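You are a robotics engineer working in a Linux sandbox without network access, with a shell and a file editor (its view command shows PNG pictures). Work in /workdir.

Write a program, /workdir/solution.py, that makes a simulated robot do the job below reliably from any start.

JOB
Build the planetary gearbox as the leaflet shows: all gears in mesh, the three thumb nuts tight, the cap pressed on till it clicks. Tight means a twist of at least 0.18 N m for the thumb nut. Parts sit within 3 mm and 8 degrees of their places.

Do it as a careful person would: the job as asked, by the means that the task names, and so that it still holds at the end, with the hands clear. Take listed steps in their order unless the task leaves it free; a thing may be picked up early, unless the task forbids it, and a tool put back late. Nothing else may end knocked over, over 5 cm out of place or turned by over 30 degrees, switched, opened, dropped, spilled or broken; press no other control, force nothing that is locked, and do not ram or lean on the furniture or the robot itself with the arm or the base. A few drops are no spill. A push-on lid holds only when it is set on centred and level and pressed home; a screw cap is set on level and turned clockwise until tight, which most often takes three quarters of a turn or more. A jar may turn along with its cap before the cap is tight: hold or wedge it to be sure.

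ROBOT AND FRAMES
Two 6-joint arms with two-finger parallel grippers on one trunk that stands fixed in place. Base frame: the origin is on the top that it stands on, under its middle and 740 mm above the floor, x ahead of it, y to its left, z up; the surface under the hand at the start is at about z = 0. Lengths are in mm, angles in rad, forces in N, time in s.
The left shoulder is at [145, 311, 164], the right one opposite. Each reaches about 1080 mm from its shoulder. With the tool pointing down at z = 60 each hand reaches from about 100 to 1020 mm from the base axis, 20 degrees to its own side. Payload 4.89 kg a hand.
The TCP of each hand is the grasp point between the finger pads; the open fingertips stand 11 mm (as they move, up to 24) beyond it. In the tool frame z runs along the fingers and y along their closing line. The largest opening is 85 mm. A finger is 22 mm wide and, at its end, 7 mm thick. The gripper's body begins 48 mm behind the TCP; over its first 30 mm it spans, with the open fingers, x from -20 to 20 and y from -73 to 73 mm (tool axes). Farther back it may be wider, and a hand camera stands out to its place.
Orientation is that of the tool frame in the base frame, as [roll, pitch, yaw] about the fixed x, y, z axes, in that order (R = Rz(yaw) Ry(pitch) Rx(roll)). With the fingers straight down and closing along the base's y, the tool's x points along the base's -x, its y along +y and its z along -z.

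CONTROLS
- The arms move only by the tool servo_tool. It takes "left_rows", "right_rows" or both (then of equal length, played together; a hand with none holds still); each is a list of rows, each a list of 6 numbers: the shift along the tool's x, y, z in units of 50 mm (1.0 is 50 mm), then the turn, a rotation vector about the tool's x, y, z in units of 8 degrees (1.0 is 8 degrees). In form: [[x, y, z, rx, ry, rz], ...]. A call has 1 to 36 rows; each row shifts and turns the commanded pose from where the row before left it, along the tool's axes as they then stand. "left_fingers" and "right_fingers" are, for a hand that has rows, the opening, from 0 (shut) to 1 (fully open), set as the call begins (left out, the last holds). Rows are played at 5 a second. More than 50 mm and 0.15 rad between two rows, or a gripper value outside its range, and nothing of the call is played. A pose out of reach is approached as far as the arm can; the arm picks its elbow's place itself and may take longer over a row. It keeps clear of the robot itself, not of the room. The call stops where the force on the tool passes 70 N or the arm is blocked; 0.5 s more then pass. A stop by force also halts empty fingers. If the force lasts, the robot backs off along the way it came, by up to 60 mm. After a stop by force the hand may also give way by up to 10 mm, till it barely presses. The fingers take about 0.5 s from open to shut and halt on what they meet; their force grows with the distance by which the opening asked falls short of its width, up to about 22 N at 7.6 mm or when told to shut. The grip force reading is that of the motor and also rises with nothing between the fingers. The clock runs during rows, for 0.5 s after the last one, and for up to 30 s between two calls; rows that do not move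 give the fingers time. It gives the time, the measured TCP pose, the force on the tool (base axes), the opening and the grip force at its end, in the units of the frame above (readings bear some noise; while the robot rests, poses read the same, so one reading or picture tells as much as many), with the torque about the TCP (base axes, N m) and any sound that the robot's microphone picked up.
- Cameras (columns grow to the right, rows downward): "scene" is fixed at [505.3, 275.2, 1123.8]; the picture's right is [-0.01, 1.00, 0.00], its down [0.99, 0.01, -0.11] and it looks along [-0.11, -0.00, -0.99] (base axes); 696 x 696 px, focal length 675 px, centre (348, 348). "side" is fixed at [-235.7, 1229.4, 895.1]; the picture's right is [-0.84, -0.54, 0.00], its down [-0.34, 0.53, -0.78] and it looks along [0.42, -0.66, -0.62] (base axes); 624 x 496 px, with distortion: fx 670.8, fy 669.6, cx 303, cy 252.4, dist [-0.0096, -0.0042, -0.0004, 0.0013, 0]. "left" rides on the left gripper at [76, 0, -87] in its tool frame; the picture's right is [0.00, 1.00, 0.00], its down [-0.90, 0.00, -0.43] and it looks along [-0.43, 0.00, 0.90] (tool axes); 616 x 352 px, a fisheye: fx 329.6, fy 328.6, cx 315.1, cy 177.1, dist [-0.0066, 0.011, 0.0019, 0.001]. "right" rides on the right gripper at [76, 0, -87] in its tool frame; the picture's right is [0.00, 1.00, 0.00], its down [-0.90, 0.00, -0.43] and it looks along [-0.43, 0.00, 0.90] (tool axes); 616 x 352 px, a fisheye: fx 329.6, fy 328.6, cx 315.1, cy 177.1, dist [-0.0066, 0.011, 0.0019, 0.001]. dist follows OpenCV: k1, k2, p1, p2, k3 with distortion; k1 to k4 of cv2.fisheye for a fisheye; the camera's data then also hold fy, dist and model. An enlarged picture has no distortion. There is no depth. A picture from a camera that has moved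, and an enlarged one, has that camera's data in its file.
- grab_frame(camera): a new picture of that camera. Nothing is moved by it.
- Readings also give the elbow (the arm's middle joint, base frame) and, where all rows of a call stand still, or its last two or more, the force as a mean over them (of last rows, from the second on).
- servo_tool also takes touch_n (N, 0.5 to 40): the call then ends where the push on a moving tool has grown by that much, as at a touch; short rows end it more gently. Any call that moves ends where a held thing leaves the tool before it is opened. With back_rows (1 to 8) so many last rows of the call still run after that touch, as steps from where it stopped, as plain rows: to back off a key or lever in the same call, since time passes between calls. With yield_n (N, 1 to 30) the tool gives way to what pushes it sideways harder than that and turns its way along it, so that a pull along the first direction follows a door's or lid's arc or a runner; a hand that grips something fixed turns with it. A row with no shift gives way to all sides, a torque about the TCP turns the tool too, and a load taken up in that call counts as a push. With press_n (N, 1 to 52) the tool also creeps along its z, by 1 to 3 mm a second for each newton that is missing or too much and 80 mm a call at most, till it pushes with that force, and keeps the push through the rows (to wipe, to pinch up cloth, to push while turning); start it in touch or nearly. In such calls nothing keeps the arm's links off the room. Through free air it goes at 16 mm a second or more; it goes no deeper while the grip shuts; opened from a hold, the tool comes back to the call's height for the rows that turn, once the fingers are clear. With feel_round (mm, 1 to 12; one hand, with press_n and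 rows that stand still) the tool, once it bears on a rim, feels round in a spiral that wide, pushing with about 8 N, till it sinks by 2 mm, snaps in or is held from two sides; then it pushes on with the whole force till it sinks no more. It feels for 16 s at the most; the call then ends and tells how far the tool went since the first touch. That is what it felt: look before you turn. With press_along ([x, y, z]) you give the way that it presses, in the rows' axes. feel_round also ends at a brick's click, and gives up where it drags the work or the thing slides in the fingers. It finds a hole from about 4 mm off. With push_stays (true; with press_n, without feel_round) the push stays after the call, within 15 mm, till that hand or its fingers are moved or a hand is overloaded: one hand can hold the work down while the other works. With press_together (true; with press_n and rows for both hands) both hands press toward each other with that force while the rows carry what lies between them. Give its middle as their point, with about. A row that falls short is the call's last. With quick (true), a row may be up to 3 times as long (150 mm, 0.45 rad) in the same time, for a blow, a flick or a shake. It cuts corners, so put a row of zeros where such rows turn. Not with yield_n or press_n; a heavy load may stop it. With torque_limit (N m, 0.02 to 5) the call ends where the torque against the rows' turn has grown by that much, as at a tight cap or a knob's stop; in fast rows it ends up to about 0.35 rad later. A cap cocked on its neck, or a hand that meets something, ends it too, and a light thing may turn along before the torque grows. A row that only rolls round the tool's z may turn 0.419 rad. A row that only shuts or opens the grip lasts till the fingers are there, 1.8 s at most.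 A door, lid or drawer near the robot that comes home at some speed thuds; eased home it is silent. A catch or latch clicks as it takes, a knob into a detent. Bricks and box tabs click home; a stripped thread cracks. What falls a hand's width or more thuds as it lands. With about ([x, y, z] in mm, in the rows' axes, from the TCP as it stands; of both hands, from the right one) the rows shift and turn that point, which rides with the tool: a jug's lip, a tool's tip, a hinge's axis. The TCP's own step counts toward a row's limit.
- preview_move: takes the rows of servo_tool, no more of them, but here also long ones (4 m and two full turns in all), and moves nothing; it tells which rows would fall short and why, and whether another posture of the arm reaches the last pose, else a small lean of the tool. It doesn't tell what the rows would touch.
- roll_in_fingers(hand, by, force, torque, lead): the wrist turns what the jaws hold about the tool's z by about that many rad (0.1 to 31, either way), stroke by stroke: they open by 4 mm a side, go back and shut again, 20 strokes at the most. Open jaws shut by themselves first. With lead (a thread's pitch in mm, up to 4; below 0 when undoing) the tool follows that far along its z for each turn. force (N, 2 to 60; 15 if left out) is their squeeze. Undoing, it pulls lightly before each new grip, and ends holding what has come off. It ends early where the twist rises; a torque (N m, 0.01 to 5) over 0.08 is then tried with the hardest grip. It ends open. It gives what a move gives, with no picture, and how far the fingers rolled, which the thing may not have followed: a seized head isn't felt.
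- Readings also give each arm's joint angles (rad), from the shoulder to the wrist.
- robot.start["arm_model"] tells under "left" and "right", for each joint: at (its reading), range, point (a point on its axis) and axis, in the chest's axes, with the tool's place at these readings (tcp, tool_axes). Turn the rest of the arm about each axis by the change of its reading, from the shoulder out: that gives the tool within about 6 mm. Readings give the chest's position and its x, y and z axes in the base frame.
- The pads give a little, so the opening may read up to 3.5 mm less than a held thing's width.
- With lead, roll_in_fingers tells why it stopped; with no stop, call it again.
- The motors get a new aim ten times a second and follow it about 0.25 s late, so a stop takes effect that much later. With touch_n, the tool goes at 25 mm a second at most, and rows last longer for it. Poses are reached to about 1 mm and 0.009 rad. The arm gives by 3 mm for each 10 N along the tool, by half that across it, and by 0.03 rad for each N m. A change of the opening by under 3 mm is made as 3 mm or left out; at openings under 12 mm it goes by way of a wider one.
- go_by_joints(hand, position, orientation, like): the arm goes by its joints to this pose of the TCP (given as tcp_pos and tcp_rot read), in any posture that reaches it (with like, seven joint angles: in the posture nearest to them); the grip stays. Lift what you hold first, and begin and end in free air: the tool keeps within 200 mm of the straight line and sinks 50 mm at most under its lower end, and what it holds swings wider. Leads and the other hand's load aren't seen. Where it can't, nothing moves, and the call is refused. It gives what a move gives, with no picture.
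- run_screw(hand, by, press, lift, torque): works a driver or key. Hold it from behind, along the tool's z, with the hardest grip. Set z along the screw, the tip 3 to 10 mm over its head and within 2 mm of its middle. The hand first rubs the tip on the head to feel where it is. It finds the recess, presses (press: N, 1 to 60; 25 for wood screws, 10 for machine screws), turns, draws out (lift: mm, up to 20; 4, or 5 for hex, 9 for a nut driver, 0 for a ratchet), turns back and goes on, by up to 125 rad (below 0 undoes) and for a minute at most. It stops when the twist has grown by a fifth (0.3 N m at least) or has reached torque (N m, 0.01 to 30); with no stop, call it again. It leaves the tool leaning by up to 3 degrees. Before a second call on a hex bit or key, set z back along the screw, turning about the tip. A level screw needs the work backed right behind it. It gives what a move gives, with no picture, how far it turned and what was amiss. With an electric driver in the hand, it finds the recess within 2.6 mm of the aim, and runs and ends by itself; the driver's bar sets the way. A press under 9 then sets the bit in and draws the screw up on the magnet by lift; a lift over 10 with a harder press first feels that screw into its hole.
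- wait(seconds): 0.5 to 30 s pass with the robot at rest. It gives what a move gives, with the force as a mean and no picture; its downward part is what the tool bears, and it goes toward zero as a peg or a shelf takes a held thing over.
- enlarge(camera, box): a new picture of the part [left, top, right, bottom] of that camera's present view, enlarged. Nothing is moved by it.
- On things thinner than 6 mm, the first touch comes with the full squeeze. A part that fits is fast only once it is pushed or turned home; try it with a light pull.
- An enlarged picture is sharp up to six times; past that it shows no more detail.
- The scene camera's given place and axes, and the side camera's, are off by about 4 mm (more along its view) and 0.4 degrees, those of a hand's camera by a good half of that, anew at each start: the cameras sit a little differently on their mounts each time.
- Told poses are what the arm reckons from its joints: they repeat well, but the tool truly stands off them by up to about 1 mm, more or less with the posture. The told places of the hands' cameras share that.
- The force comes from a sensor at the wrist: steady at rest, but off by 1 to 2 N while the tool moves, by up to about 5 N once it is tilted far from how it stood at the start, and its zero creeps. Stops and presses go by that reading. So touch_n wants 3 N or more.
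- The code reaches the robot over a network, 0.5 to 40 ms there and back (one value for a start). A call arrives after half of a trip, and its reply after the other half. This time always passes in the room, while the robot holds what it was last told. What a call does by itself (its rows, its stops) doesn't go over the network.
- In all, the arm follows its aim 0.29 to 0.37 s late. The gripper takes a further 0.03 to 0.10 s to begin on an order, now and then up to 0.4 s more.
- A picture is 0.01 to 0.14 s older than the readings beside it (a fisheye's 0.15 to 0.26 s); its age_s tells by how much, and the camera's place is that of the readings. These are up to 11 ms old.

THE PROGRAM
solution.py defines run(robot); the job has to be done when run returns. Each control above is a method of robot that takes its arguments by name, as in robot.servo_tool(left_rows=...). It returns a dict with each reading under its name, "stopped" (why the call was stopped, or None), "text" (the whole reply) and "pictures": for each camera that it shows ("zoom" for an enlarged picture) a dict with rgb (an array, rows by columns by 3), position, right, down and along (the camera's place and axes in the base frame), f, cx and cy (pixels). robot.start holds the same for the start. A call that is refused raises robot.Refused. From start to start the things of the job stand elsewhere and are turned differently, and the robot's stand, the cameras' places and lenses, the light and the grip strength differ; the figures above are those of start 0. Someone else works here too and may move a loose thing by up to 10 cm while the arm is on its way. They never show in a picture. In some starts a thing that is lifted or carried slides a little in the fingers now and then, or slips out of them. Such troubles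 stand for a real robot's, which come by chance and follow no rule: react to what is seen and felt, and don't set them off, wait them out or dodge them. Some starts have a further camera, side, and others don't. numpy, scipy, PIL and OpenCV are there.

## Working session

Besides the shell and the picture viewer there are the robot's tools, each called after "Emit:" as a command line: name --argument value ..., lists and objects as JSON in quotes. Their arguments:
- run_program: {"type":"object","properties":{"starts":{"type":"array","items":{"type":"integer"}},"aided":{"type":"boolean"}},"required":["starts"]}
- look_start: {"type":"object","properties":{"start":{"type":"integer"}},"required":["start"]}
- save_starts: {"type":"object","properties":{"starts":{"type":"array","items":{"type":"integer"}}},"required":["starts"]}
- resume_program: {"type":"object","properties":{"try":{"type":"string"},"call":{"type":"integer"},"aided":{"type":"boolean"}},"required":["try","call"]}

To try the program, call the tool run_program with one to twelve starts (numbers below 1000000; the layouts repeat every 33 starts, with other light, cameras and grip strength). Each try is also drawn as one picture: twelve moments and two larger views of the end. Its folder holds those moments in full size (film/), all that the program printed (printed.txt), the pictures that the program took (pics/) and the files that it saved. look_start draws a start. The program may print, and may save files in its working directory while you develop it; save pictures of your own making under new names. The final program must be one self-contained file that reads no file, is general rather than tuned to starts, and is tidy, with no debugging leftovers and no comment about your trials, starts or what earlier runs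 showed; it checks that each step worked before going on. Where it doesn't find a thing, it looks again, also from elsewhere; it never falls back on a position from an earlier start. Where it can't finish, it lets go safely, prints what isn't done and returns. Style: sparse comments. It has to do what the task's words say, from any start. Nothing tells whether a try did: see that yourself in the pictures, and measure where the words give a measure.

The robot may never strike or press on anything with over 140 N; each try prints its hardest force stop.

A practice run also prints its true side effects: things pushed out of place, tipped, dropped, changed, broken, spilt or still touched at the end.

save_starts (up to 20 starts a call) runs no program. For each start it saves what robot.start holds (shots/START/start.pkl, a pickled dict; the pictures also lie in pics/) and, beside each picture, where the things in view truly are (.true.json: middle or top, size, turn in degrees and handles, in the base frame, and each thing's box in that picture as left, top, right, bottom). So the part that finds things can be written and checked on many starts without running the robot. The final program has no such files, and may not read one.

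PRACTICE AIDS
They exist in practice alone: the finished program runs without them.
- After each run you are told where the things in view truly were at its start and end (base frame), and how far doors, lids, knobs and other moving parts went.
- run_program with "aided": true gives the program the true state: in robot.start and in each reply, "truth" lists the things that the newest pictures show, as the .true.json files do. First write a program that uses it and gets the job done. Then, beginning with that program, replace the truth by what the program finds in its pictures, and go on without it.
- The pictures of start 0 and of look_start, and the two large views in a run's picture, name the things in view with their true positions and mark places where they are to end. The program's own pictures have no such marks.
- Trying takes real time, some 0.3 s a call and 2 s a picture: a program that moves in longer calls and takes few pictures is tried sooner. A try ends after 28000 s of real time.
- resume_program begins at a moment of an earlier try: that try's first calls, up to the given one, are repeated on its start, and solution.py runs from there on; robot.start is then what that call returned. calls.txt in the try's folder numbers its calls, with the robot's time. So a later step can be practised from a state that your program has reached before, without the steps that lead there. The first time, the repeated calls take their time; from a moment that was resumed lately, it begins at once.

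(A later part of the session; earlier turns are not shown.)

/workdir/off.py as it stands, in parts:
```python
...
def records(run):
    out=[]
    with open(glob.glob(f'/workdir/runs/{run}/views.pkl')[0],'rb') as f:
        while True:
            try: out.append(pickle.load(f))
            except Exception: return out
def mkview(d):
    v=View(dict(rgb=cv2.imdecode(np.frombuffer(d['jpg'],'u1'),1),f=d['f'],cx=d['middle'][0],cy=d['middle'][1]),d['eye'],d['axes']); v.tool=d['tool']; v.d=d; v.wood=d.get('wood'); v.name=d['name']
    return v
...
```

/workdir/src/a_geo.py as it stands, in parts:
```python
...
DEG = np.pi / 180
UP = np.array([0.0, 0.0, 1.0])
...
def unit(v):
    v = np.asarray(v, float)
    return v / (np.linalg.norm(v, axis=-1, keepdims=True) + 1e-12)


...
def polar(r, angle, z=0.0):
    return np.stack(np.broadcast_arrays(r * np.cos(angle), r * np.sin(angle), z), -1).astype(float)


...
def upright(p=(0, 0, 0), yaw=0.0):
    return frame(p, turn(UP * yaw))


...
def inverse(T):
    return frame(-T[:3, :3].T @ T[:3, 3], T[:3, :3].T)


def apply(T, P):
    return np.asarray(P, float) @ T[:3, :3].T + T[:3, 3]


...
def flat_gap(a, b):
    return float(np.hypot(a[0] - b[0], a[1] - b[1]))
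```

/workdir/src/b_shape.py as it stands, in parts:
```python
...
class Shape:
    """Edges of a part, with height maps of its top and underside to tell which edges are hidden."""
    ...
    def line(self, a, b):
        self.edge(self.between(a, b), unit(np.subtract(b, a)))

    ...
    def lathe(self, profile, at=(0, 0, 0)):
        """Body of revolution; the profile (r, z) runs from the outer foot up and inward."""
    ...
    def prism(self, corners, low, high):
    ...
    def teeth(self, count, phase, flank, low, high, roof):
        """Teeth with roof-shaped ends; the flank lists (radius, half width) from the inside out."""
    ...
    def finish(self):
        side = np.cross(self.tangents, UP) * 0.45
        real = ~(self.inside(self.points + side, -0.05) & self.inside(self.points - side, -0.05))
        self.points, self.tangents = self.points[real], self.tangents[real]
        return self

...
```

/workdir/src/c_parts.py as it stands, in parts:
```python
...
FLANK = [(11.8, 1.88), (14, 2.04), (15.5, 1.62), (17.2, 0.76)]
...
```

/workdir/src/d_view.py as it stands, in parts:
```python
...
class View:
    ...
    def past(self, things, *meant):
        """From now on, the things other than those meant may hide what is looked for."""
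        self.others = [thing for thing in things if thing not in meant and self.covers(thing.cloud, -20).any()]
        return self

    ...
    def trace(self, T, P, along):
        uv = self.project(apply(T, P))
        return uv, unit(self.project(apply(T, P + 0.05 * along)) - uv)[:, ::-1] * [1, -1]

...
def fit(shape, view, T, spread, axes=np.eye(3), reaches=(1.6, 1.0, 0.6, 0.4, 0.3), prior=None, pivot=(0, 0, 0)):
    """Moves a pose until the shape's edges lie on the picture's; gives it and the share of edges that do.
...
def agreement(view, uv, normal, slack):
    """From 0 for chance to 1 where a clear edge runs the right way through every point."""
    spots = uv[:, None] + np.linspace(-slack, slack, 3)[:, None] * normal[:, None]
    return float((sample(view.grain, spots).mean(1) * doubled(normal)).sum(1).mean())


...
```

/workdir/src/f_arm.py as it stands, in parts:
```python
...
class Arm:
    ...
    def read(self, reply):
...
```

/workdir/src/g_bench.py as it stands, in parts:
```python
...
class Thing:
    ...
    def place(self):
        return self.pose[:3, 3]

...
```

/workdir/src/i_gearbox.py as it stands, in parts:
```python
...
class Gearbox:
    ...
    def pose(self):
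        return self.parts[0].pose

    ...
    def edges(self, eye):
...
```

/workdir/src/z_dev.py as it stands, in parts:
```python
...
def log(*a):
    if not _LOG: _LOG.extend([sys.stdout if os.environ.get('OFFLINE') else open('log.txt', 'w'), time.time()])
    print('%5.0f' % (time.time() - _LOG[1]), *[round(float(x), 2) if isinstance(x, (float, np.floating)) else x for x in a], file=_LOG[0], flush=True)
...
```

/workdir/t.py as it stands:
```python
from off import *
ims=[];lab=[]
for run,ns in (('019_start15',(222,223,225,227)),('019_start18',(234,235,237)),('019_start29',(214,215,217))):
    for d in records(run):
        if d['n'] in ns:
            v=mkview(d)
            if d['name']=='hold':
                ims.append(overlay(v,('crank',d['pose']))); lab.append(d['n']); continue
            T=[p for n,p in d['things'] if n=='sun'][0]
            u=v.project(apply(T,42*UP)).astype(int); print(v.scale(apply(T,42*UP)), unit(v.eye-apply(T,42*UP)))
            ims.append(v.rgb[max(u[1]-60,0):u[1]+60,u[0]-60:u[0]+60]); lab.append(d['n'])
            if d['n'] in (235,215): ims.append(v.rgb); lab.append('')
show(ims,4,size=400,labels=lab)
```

View /workdir/view/m.png

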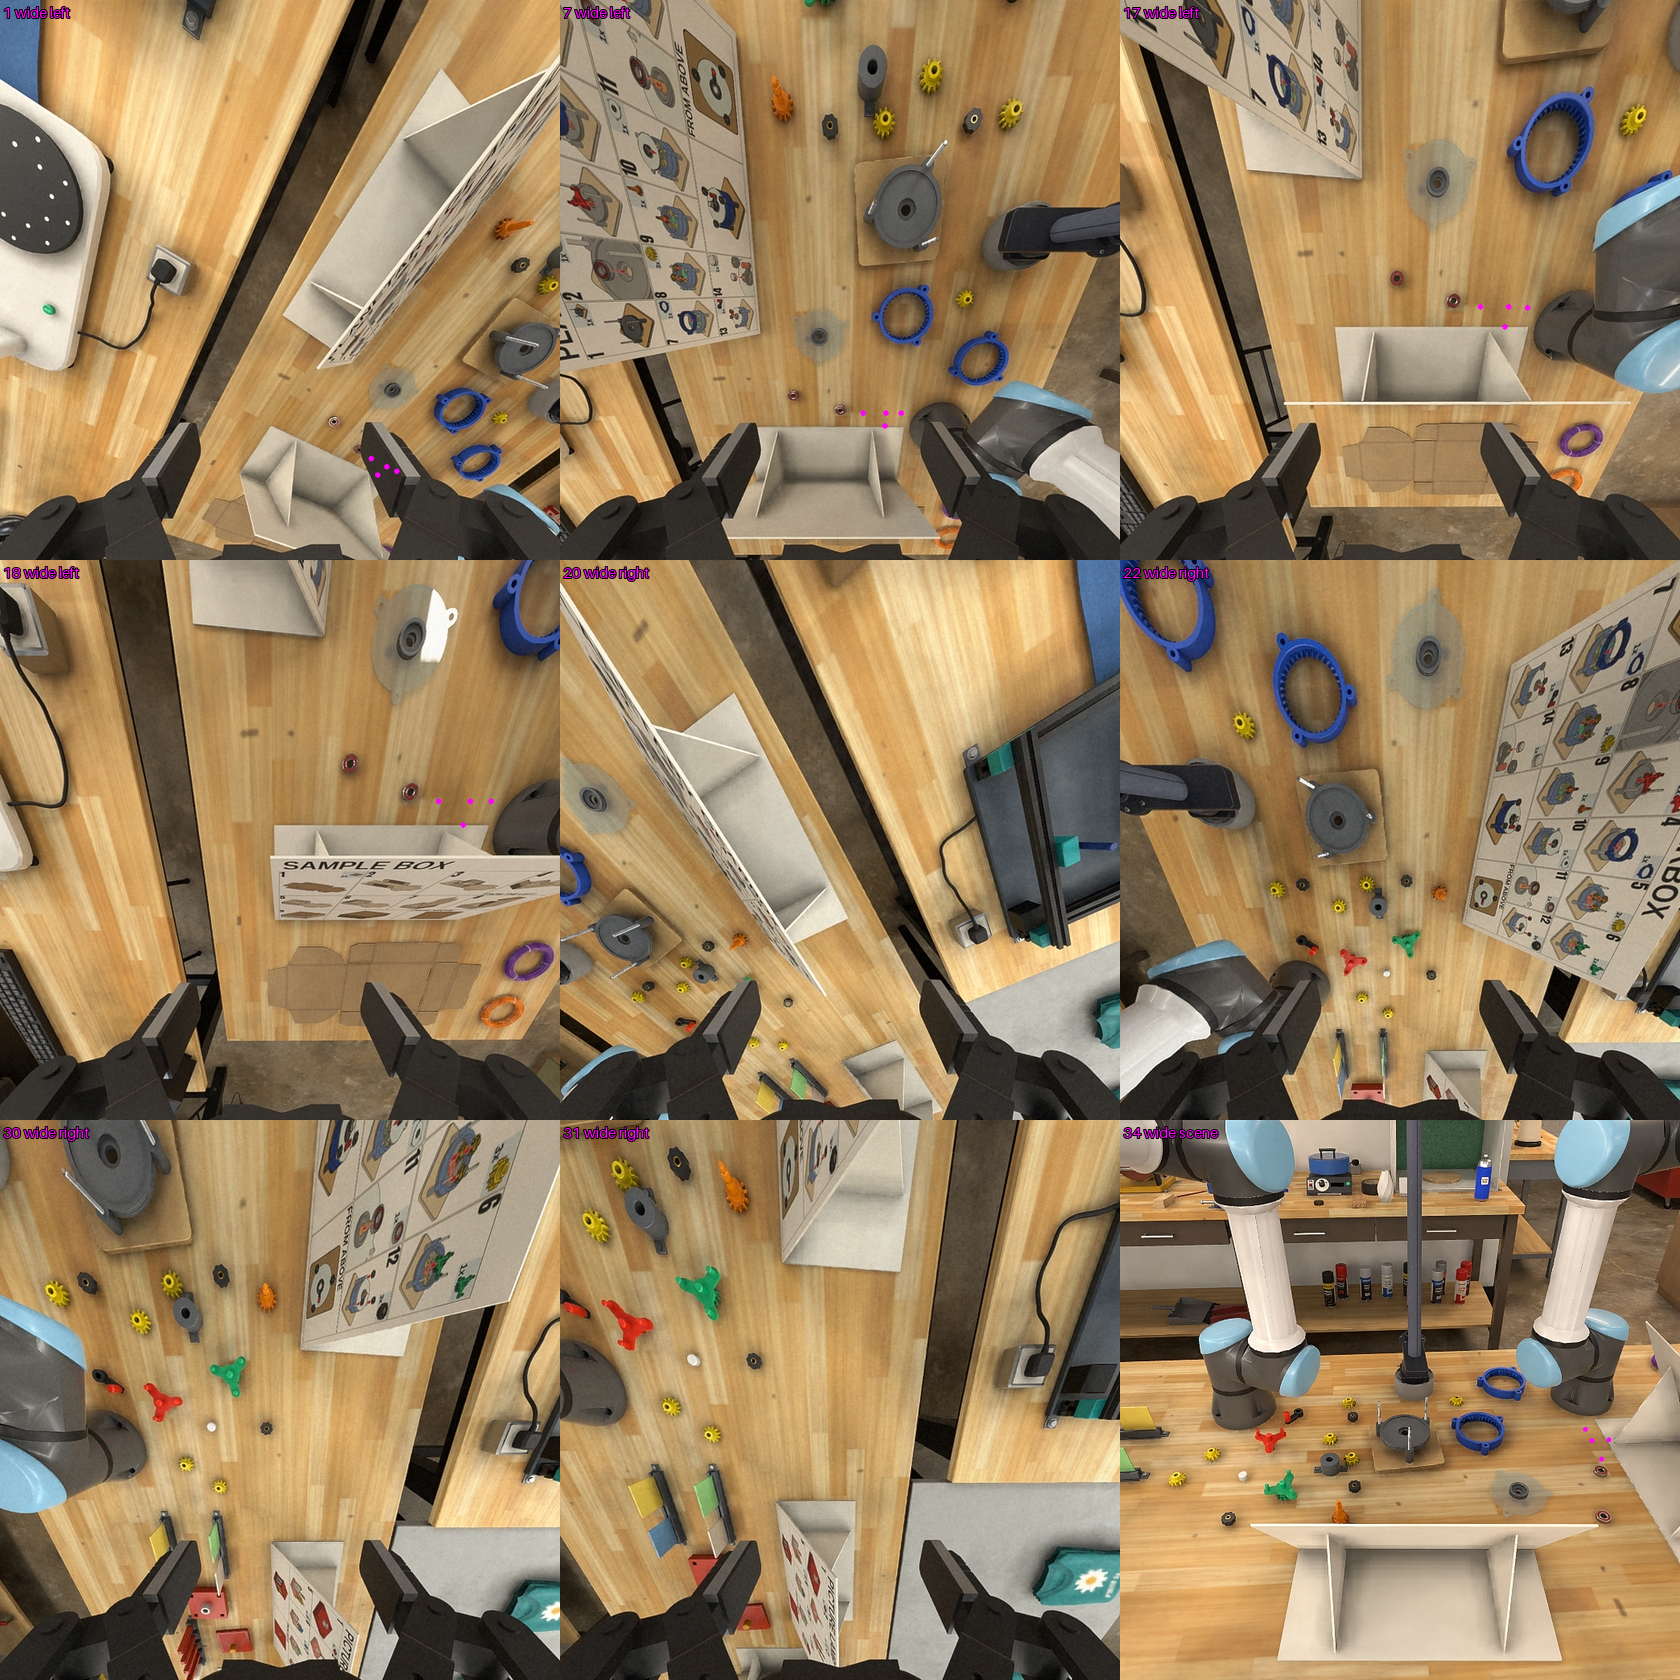

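```bash
cd /workdir && sed -i 's/(222,223,225,227)/(222,223,225,228)/; s/if d\[.name.\]==.hold.:/if d["name"]!="gearbox":/' t.py && python3 t.py && echo ok; for s in 15 18 29 41 14 17; do awk '/STEP 17/,/STEP 18/' runs/019_start$s/log.txt | grep "host sun\|gearbox\|TROUBLE\|inspect" | sed 's/  */ /g' | cut -c1-100; echo; done
```

```text
4.321335088919017 [0.16 0.38 0.91]
4.323710365027281 [0.1  0.4  0.91]
4.187670703693817 [-0.08 -0.43  0.9 ]
4.1853299006285045 [-0.15 -0.4   0.9 ]
4.404188056321147 [-0.41  0.13  0.9 ]
4.403382927787035 [-0.36  0.22  0.91]
ok
 3395 gearbox 223 0.85 [269.5 145.56 -0.13] -87.04 moved [-1.54 -0.11 0.01]
 3395 host sun 0.64 [0.18 0.03 0.01] 0.04 c 122.88
 3484 TROUBLE the crank did not go in
 3496 gearbox 225 0.84 [269.74 145.6 -0.33] -87.06 moved [ 0.24 0.04 -0.2 ]
 3496 host sun 0.66 [-0.08 -0.08 -0. ] 0.03 c 107.44
 3582 TROUBLE the crank did not go in
 3637 gearbox 231 0.87 [269.76 146.13 -0.4 ] -87.47 moved [ 0.03 0.53 -0.07]
 3637 host sun 0.63 [0.02 0.27 0.01] -0.02 c 120.88
 3710 gearbox 232 0.83 [269.74 145.93 -0.28] -87.4 moved [-0.02 -0.2 0.12]
 3712 inspect 233 crank 0.73 [-0.11 0.35 0.97] 2.51 level 0.66 [-0.07 0.14 0. ]

 3616 gearbox 235 0.81 [333.38 190.05 0.06] -67.73 moved [ 0.62 0.02 -0.41]
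 3616 host sun 0.63 [ 0.22 -0.1 -0. ] -0.02 c -141.63
 3711 TROUBLE the crank did not go in
 3724 gearbox 237 0.79 [333.13 190.18 0.25] -70.31 moved [-0.26 0.13 0.19]
 3724 host sun 0.63 [0.4 0.03 0.01] -0.04 c -148.51
 3743 gearbox 238 0.83 [333.02 190.2 0.4 ] -69.95 moved [-0.1 0.02 0.15]
 3746 inspect 239 crank 0.75 [ 0.31 -0.3 1.22] 1.4 level 0.66 [ 0.37 -0.14 0. ]

 3491 gearbox 215 0.88 [278.71 13.47 1.34] -178.08 moved [ 0.5 -0.11 1.2 ]
 3492 host sun 0.6 [ 0.37 -0.26 0.02] 0.05 c 44.27
 3589 TROUBLE the crank did not go in
 3600 gearbox 217 0.86 [278.58 13.28 1.74] -177.77 moved [-0.13 -0.19 0.4 ]
 3600 host sun 0.56 [ 0.07 -0.12 0.03] -0.01 c 42.02
 3618 gearbox 218 0.82 [278. 13.33 1.69] -177.78 moved [-0.58 0.05 -0.05]
 3621 inspect 219 crank 0.72 [ 0.56 -0.01 0.77] 0.55 level 0.71 [ 0.54 -0.02 0. ]

 3488 gearbox 230 0.8 [218.57 1.04 -0.17] -102.61 moved [ 0.33 -0.08 -0.29]
 3488 host sun 0.58 [0.32 0.09 0.02] 0.06 c -116.52
 3555 gearbox 231 0.78 [218.49 0.97 0.05] -102.47 moved [-0.08 -0.07 0.22]
 3558 inspect 232 crank 0.63 [-0.18 -1.47 4.2 ] 3.57 level 0.56 [-0.12 -0.31 0. ]
 3558 TROUBLE the crank is not seated
 3594 gearbox 238 0.8 [218.66 1.13 -0.12] -102.57 moved [ 0.17 0.17 -0.17]
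 3594 host sun 0.66 [0.03 0.13 0.01] 0.05 c -129.08
 3666 gearbox 239 0.8 [218.55 1.03 0.04] -102.57 moved [-0.11 -0.11 0.15]
 3668 inspect 240 crank 0.65 [-0.37 -0.37 2.78] 4.64 level 0.54 [-0.22 -0.26 0. ]

 3501 gearbox 223 0.83 [359.6 33.53 0.8 ] 136.48 moved [ 0.47 1.13 -0.07]
 3501 host sun 0.67 [-0.01 -0.05 0.03] -0.01 c 61.84
 3521 gearbox 224 0.84 [359.71 33.6 0.97] 136.57 moved [0.11 0.07 0.17]
 3523 inspect 225 crank 0.78 [0.13 0.14 0.85] 2.84 level 0.64 [-0.11 0.29 0. ]

 3584 TROUBLE the crank has been moved
 3635 gearbox 246 0.8 [198.05 99.49 0.41] -92.06 moved [-0.16 0.31 -0.26]
 3635 host sun 0.69 [ 0.18 -0.06 0. ] 0.02 c -57.01
 3655 gearbox 247 0.8 [198.12 99.46 0.53] -91.77 moved [ 0.08 -0.04 0.12]
 3657 inspect 248 crank 0.73 [ 0.13 -0.42 0.7 ] 0.65 level 0.7 [ 0.14 -0.41 0. ]
```

View /workdir/view/m.png

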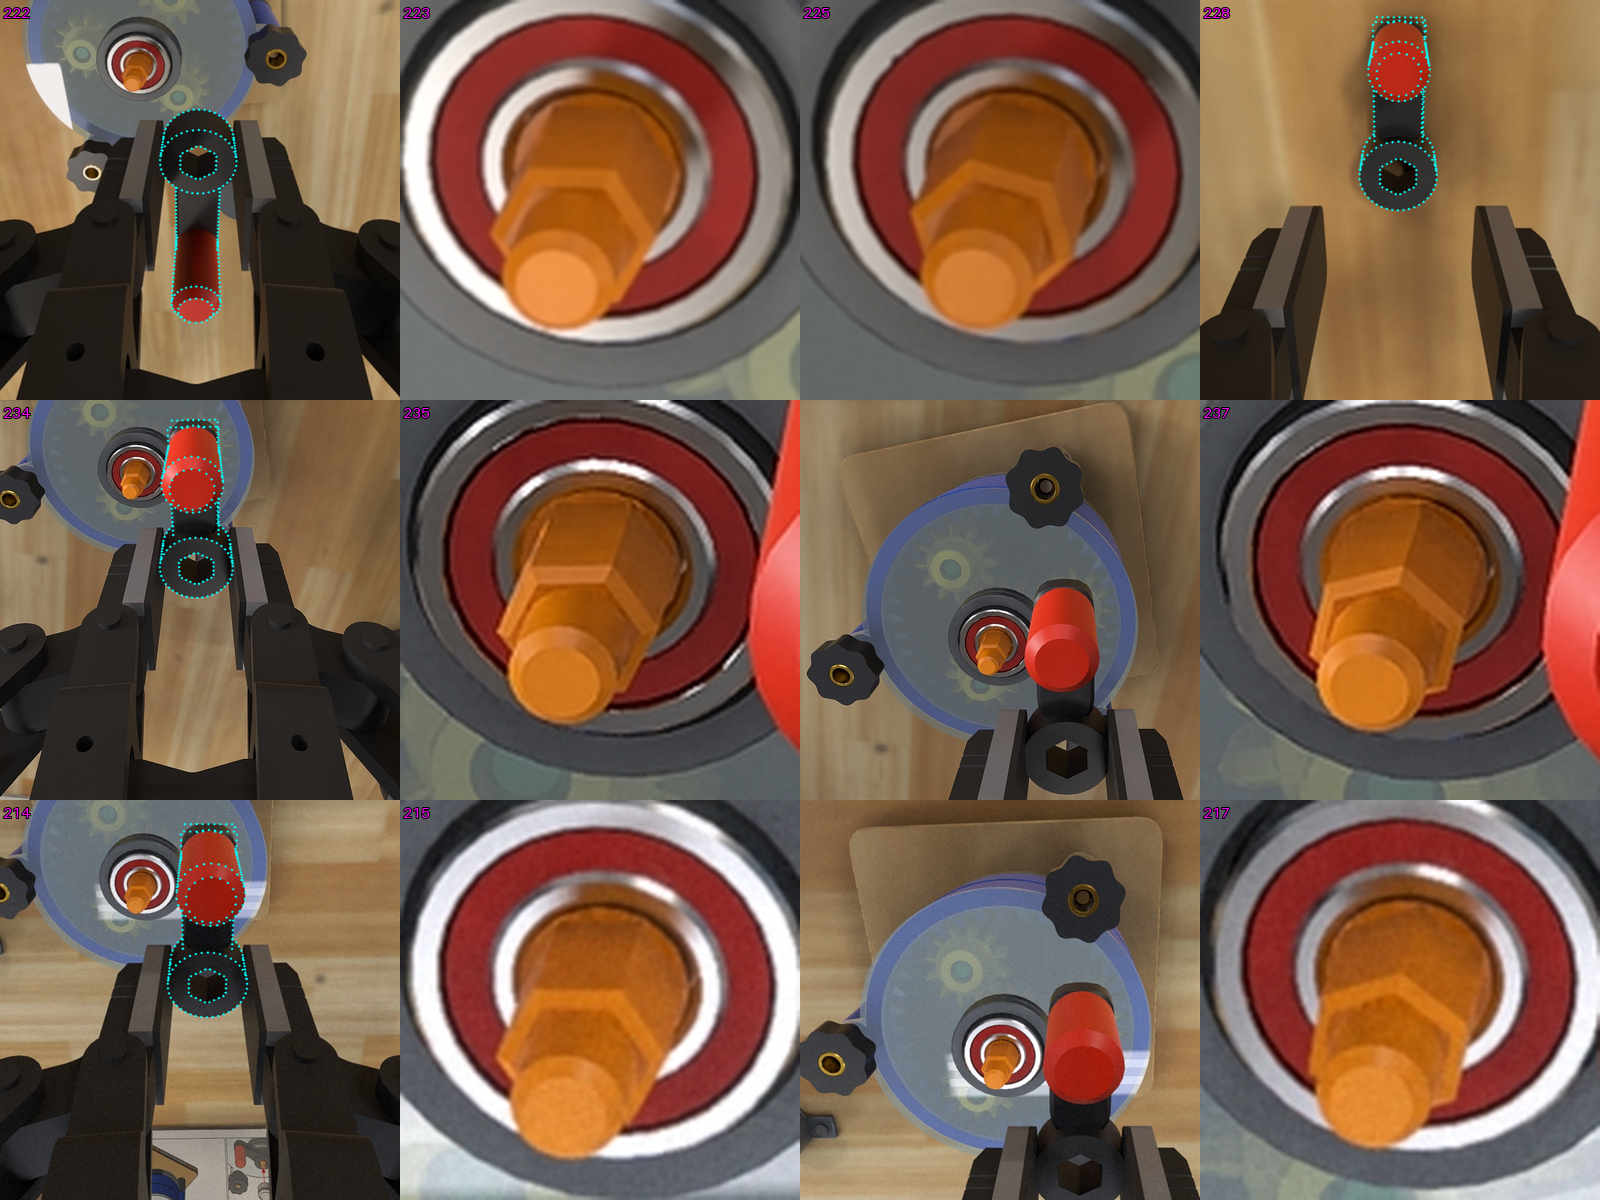

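```bash
cd /workdir && cat > t.py <<'E'
from off import *
import re
data=[]
for f in sorted(glob.glob('runs/01[6-9]*/log.txt')):
    run=f.split('/')[1]; s=open(f).read()
    if 'STEP 17' not in s: continue
    s=s.split('STEP 17')[1].split('STEP 18')[0]
    ms=list(re.finditer(r'gearbox (\d+) .*\n.*turn sun (\S+).*\n.*turn sun (\S+)(?:.|\n)*?lower 0 left \[(.*?)\]',s))
    R={d['n']:d for d in records(run)}
    for m in ms:
        d=R[int(m[1])]; data.append((run,d,float(m[2])+float(m[3]),float(m[4].split()[2])))
pickle.dump(data,open('hexdata.pkl','wb'))
print([(r[2:],round(a),round(z)) for r,d,a,z in data])
E
python3 t.py; cat > t2.py <<'E'
from off import *
data=pickle.load(open('hexdata.pkl','rb'))
def setup(d):
    v=mkview(d); th=[Thing(n,p) for n,p in d['things']]
    base=[t for t in th if t.name=='base'][0]; D=d['pose']@inverse(base.pose); c=base.place.copy()
    for t in th:
        if flat_gap(t.place,c)<70 and t.name!='crank': t.pose=D@t.pose
    return v,th,[t for t in th if t.name=='sun'][0]
if __name__=='__main__':
  zs=np.arange(42,50,0.5); rs=np.arange(4,6.5,0.2); acc=np.zeros((len(zs),len(rs)))
  for run,d,a,z in data:
    if z>2: continue
    v,th,sun=setup(d); v.past(th,sun); T=sun.pose@upright(yaw=a*DEG)
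    T,_=fit(sun.shape,v,T,(0.4,0.4,0.1,0,0,0.3),reaches=(0.8,0.5,0.3))
    eye=apply(inverse(T),v.eye)
    for i,zz in enumerate(zs):
        for k,r in enumerate(rs):
            s=Shape(7,56,6,0.8)
            for p,q in itertools.pairwise(polar(r,np.arange(7)*60*DEG,zz)): s.line(p,q)
            keep_=(unit(s.points[:,:2])@unit(eye[:2]))>-0.35
            acc[i,k]+=agreement(v,*v.trace(T,s.points[keep_],s.tangents[keep_]),0.3)
  print(rs); 
  for zz,row in zip(zs,acc): print(zz,(row/sum(z<2 for *_,z in data)*100).round().astype(int))
E
python3 t2.py
```

```text
[('6_start12', 15, 0), ('7_start0', -3, 0), ('7_start10', -1, 1), ('7_start25', 13, 11), ('7_start26', 11, 10), ('7_start3', 9, 0), ('7_start4', -13, 10), ('7_start8', 2, 1), ('8_start13', 11, 10), ('8_start16', 6, 0), ('8_start22', -13, 10), ('8_start24', 3, 1), ('8_start25', 2, 0), ('8_start28', 2, 0), ('8_start6', 7, 0), ('9_start14', -3, 0), ('9_start15', 9, 11), ('9_start15', -15, 10), ('9_start15', 13, 11), ('9_start17', -7, 0), ('9_start18', -12, 11), ('9_start18', -7, 0), ('9_start20', 3, 0), ('9_start21', 6, 0), ('9_start23', -6, 1), ('9_start27', -5, 0), ('9_start28', 5, 0), ('9_start29', -15, 11), ('9_start29', -2, 0), ('9_start41', -11, 10), ('9_start41', -13, 11)]
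[4.  4.2 4.4 4.6 4.8 5.  5.2 5.4 5.6 5.8 6.  6.2 6.4]
42.0 [10 12 16 19 23 27 31 34 36 38 40 41 39]
42.5 [15 15 16 20 23 27 31 33 35 36 37 38 37]
43.0 [24 21 20 22 25 27 30 32 34 35 35 34 34]
43.5 [32 30 27 26 28 29 31 32 33 33 33 32 31]
44.0 [36 38 36 34 34 34 34 33 33 32 31 31 29]
44.5 [39 41 43 43 42 40 38 36 34 32 31 29 29]
45.0 [41 43 47 50 50 49 45 41 37 34 31 29 27]
45.5 [42 45 48 52 55 57 54 49 44 38 33 29 26]
46.0 [43 44 46 51 56 61 62 60 54 46 38 31 25]
46.5 [50 46 45 47 54 62 67 68 64 56 46 36 27]
47.0 [55 55 50 46 49 58 68 72 71 66 56 44 32]
47.5 [56 60 59 54 48 51 63 72 74 72 64 54 40]
48.0 [50 59 63 62 56 49 53 66 73 73 69 60 48]
48.5 [41 51 61 64 64 57 52 56 65 70 69 63 53]
49.0 [32 41 52 61 66 64 58 54 56 62 64 62 54]
49.5 [22 31 41 53 63 65 62 57 53 53 54 56 53]
```

```bash
cd /workdir && cat > t3.py <<'E'
from t2 import *
def mk(vert):
    s = Shape(17.5, 56, 6, 1.5)
    s.teeth(12, 0, FLANK, 0, 10, 2.1)
    s.lathe([(11.3, 0), (11.3, 17), (5.8, 17), (5.8, 36.2), (0, 36.2)])
    s.prism(polar(5.6, np.arange(6) * 60 * DEG), 36.2, 47.2)
    s.lathe([(3.63, 47.2), (3.63, 55), (2.6, 56), (0, 56)])
    if vert:
        for c in polar(5.6, np.arange(6) * 60 * DEG): s.line(c+37*UP,c+47*UP)
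    return s.finish()
S=[mk(0),mk(1)]
for run,d,a,z in data:
    v,th,sun=setup(d); v.past(th,sun); out=[]; t=time.time()
    for s in S:
        T0,_=fit(s,v,sun.pose,(0.4,0.4,0.1,0,0,0),reaches=(0.8,0.5,0.3))
        ang=np.arange(-30,30,2)*DEG
        sc=np.array([agreement(v,*v.trace(T,*v.edges(s,T)),1) for T in [T0@upright(yaw=x) for x in ang]])
        w=(sc-np.median(sc)).clip(0)**2
        out+= [ang[sc.argmax()]/DEG, np.angle(w@np.exp(6j*ang))/6/DEG, 100*(sc.max()-sc.min())]
    print(run,round(a,1),'FAIL' if z>2 else '    ',np.round(out,1),round(time.time()-t,1))
E
python3 t3.py
```

```text
016_start12 14.9      [26.  23.6 13.5 26.  23.6 13.5] 0.3
017_start0 -2.8      [-2.   0.3 14.1 -2.   0.3 14.1] 0.3
017_start10 -1.1      [ 0.  -0.5 13.7  0.  -0.5 13.7] 0.3
017_start25 12.6 FAIL [ 0.   1.8 14.5  0.   1.8 14.5] 0.3
017_start26 10.6 FAIL [ 4.   3.6 14.5  4.   3.6 14.5] 0.3
017_start3 9.4      [6.  4.9 8.  6.  4.9 8. ] 0.3
017_start4 -13.4 FAIL [2.  5.7 9.2 2.  5.7 9.2] 0.3
017_start8 2.4      [ 2.   4.  14.1  2.   4.  14.1] 0.2
018_start13 10.9 FAIL [ 4.   3.7 11.3  4.   3.7 11.3] 0.2
018_start16 6.5      [ 6.   4.2 14.   6.   4.2 14. ] 0.3
018_start22 -12.8 FAIL [ 2.  -1.6 12.5  2.  -1.6 12.5] 0.3
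018_start24 3.1      [ 4.   4.  12.2  4.   4.  12.2] 0.2
018_start25 1.7      [ 2.   3.3 14.7  2.   3.3 14.7] 0.3
018_start28 1.6      [ 2.   3.2 12.4  2.   3.2 12.4] 0.2
018_start6 6.9      [ 4.   2.8 12.8  4.   2.8 12.8] 0.3
019_start14 -2.7      [ 0.  -0.8 13.2  0.  -0.8 13.2] 0.3
019_start15 8.6 FAIL [26.  29.8 13.2 26.  29.8 13.2] 0.3
019_start15 -15.4 FAIL [12.  13.7 11.6 12.  13.7 11.6] 0.3
019_start15 13.4 FAIL [26.  27.2 11.8 26.  27.2 11.8] 0.3
019_start17 -6.7      [ 2.   3.7 13.9  2.   3.7 13.9] 0.3
019_start18 -12.2 FAIL [-30.   29.5  13.9 -30.   29.5  13.9] 0.3
019_start18 -6.9      [-14.  -12.7  12.6 -14.  -12.7  12.6] 0.3
019_start20 3.1      [ 2.   2.5 13.4  2.   2.5 13.4] 0.3
019_start21 6.0      [ 4.  -0.   7.9  4.  -0.   7.9] 0.3
019_start23 -6.0      [ 2.   3.5 14.   2.   3.5 14. ] 0.3
019_start27 -4.6      [ 2.   1.9 16.5  2.   1.9 16.5] 0.3
019_start28 4.5      [ 2.  -0.1 11.   2.  -0.1 11. ] 0.3
019_start29 -14.8 FAIL [-26.  -26.8  12.8 -26.  -26.8  12.8] 0.3
019_start29 -2.2      [-16.  -14.9  12.5 -16.  -14.9  12.5] 0.3
019_start41 -10.8 FAIL [ 4.   5.1 12.5  4.   5.1 12.5] 0.2
019_start41 -12.6 FAIL [ 4.   2.7 14.7  4.   2.7 14.7] 0.2
```

```bash
cd /workdir && python3 - <<'E'
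s=open('t3.py').read()
s=s.replace("    if vert:\n","    s.finish()\n    if vert:\n").replace("return s.finish()","return s")
s=s.replace("T0,_=fit(s,v,sun.pose,(0.4,0.4,0.1,0,0,0),reaches=(0.8,0.5,0.3))","T0,_=fit(s,v,sun.pose,(0.4,0.4,0.4,0,0,0),reaches=(0.8,0.5,0.3))")
open('t3.py','w').write(s)
E
python3 t3.py
```

```text
016_start12 14.9      [26.  23.5 13.5 26.  25.3 21.1] 0.3
017_start0 -2.8      [-2.   0.3 14.2 -2.  -2.4 26.7] 0.3
017_start10 -1.1      [ 0.  -0.4 13.9  0.  -0.3 20.5] 0.3
017_start25 12.6 FAIL [ 2.   1.8 14.4  0.  -0.6 25.2] 0.3
017_start26 10.6 FAIL [ 4.   3.6 14.4  0.   0.3 24. ] 0.3
017_start3 9.4      [ 6.   3.7  8.2 -2.  -1.9 19.4] 0.3
017_start4 -13.4 FAIL [ 2.   5.6  9.3  4.   3.6 15.9] 0.3
017_start8 2.4      [ 2.   4.  14.2  0.   1.7 26.4] 0.2
018_start13 10.9 FAIL [ 4.   3.7 11.4  0.  -0.8 18.5] 0.3
018_start16 6.5      [ 6.   4.3 13.9  4.   3.3 21.5] 0.3
018_start22 -12.8 FAIL [ 0.  -1.7 12.5  2.  -1.  16.2] 0.3
018_start24 3.1      [ 4.   4.  12.2  2.   3.  21. ] 0.2
018_start25 1.7      [ 2.   3.3 14.7  0.   0.4 26.8] 0.3
018_start28 1.6      [ 6.   3.3 12.5  0.   1.1 19. ] 0.3
018_start6 6.9      [ 2.   2.8 12.7  0.   1.6 20.4] 0.3
019_start14 -2.7      [ 0.  -0.6 13.6  0.  -0.3 26.7] 0.3
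019_start15 8.6 FAIL [ 26.   29.8  13.1  28.  -29.3  17.1] 0.3
019_start15 -15.4 FAIL [12.  13.7 11.6 14.  14.9 20.8] 0.3
019_start15 13.4 FAIL [26.  27.2 11.8 26.  26.2 20. ] 0.3
019_start17 -6.7      [ 2.   3.7 13.9  0.   0.6 25.7] 0.3
019_start18 -12.2 FAIL [-30.   29.5  13.9 -30.   29.3  24. ] 0.3
019_start18 -6.9      [-14.  -12.8  12.8 -14.  -14.   23.6] 0.3
019_start20 3.1      [ 2.   2.5 13.8  0.   0.6 24.9] 0.3
019_start21 6.0      [ 6.   0.2  8.4 -4.  -5.1 16.3] 0.3
019_start23 -6.0      [ 2.   3.5 14.2  2.   1.1 17.7] 0.3
019_start27 -4.6      [ 2.   2.  16.8  0.  -0.8 26.4] 0.3
019_start28 4.5      [ 2.  -0.  11.1 -2.  -1.5 20.4] 0.2
019_start29 -14.8 FAIL [-26.  -26.9  12.7 -28.  -27.1  18.4] 0.3
019_start29 -2.2      [-12.  -14.3  11.7 -14.  -14.2  19.1] 0.3
019_start41 -10.8 FAIL [ 4.   5.1 12.4  2.   1.8 19.9] 0.2
019_start41 -12.6 FAIL [ 4.   2.7 14.7  0.   0.9 19.2] 0.2
```

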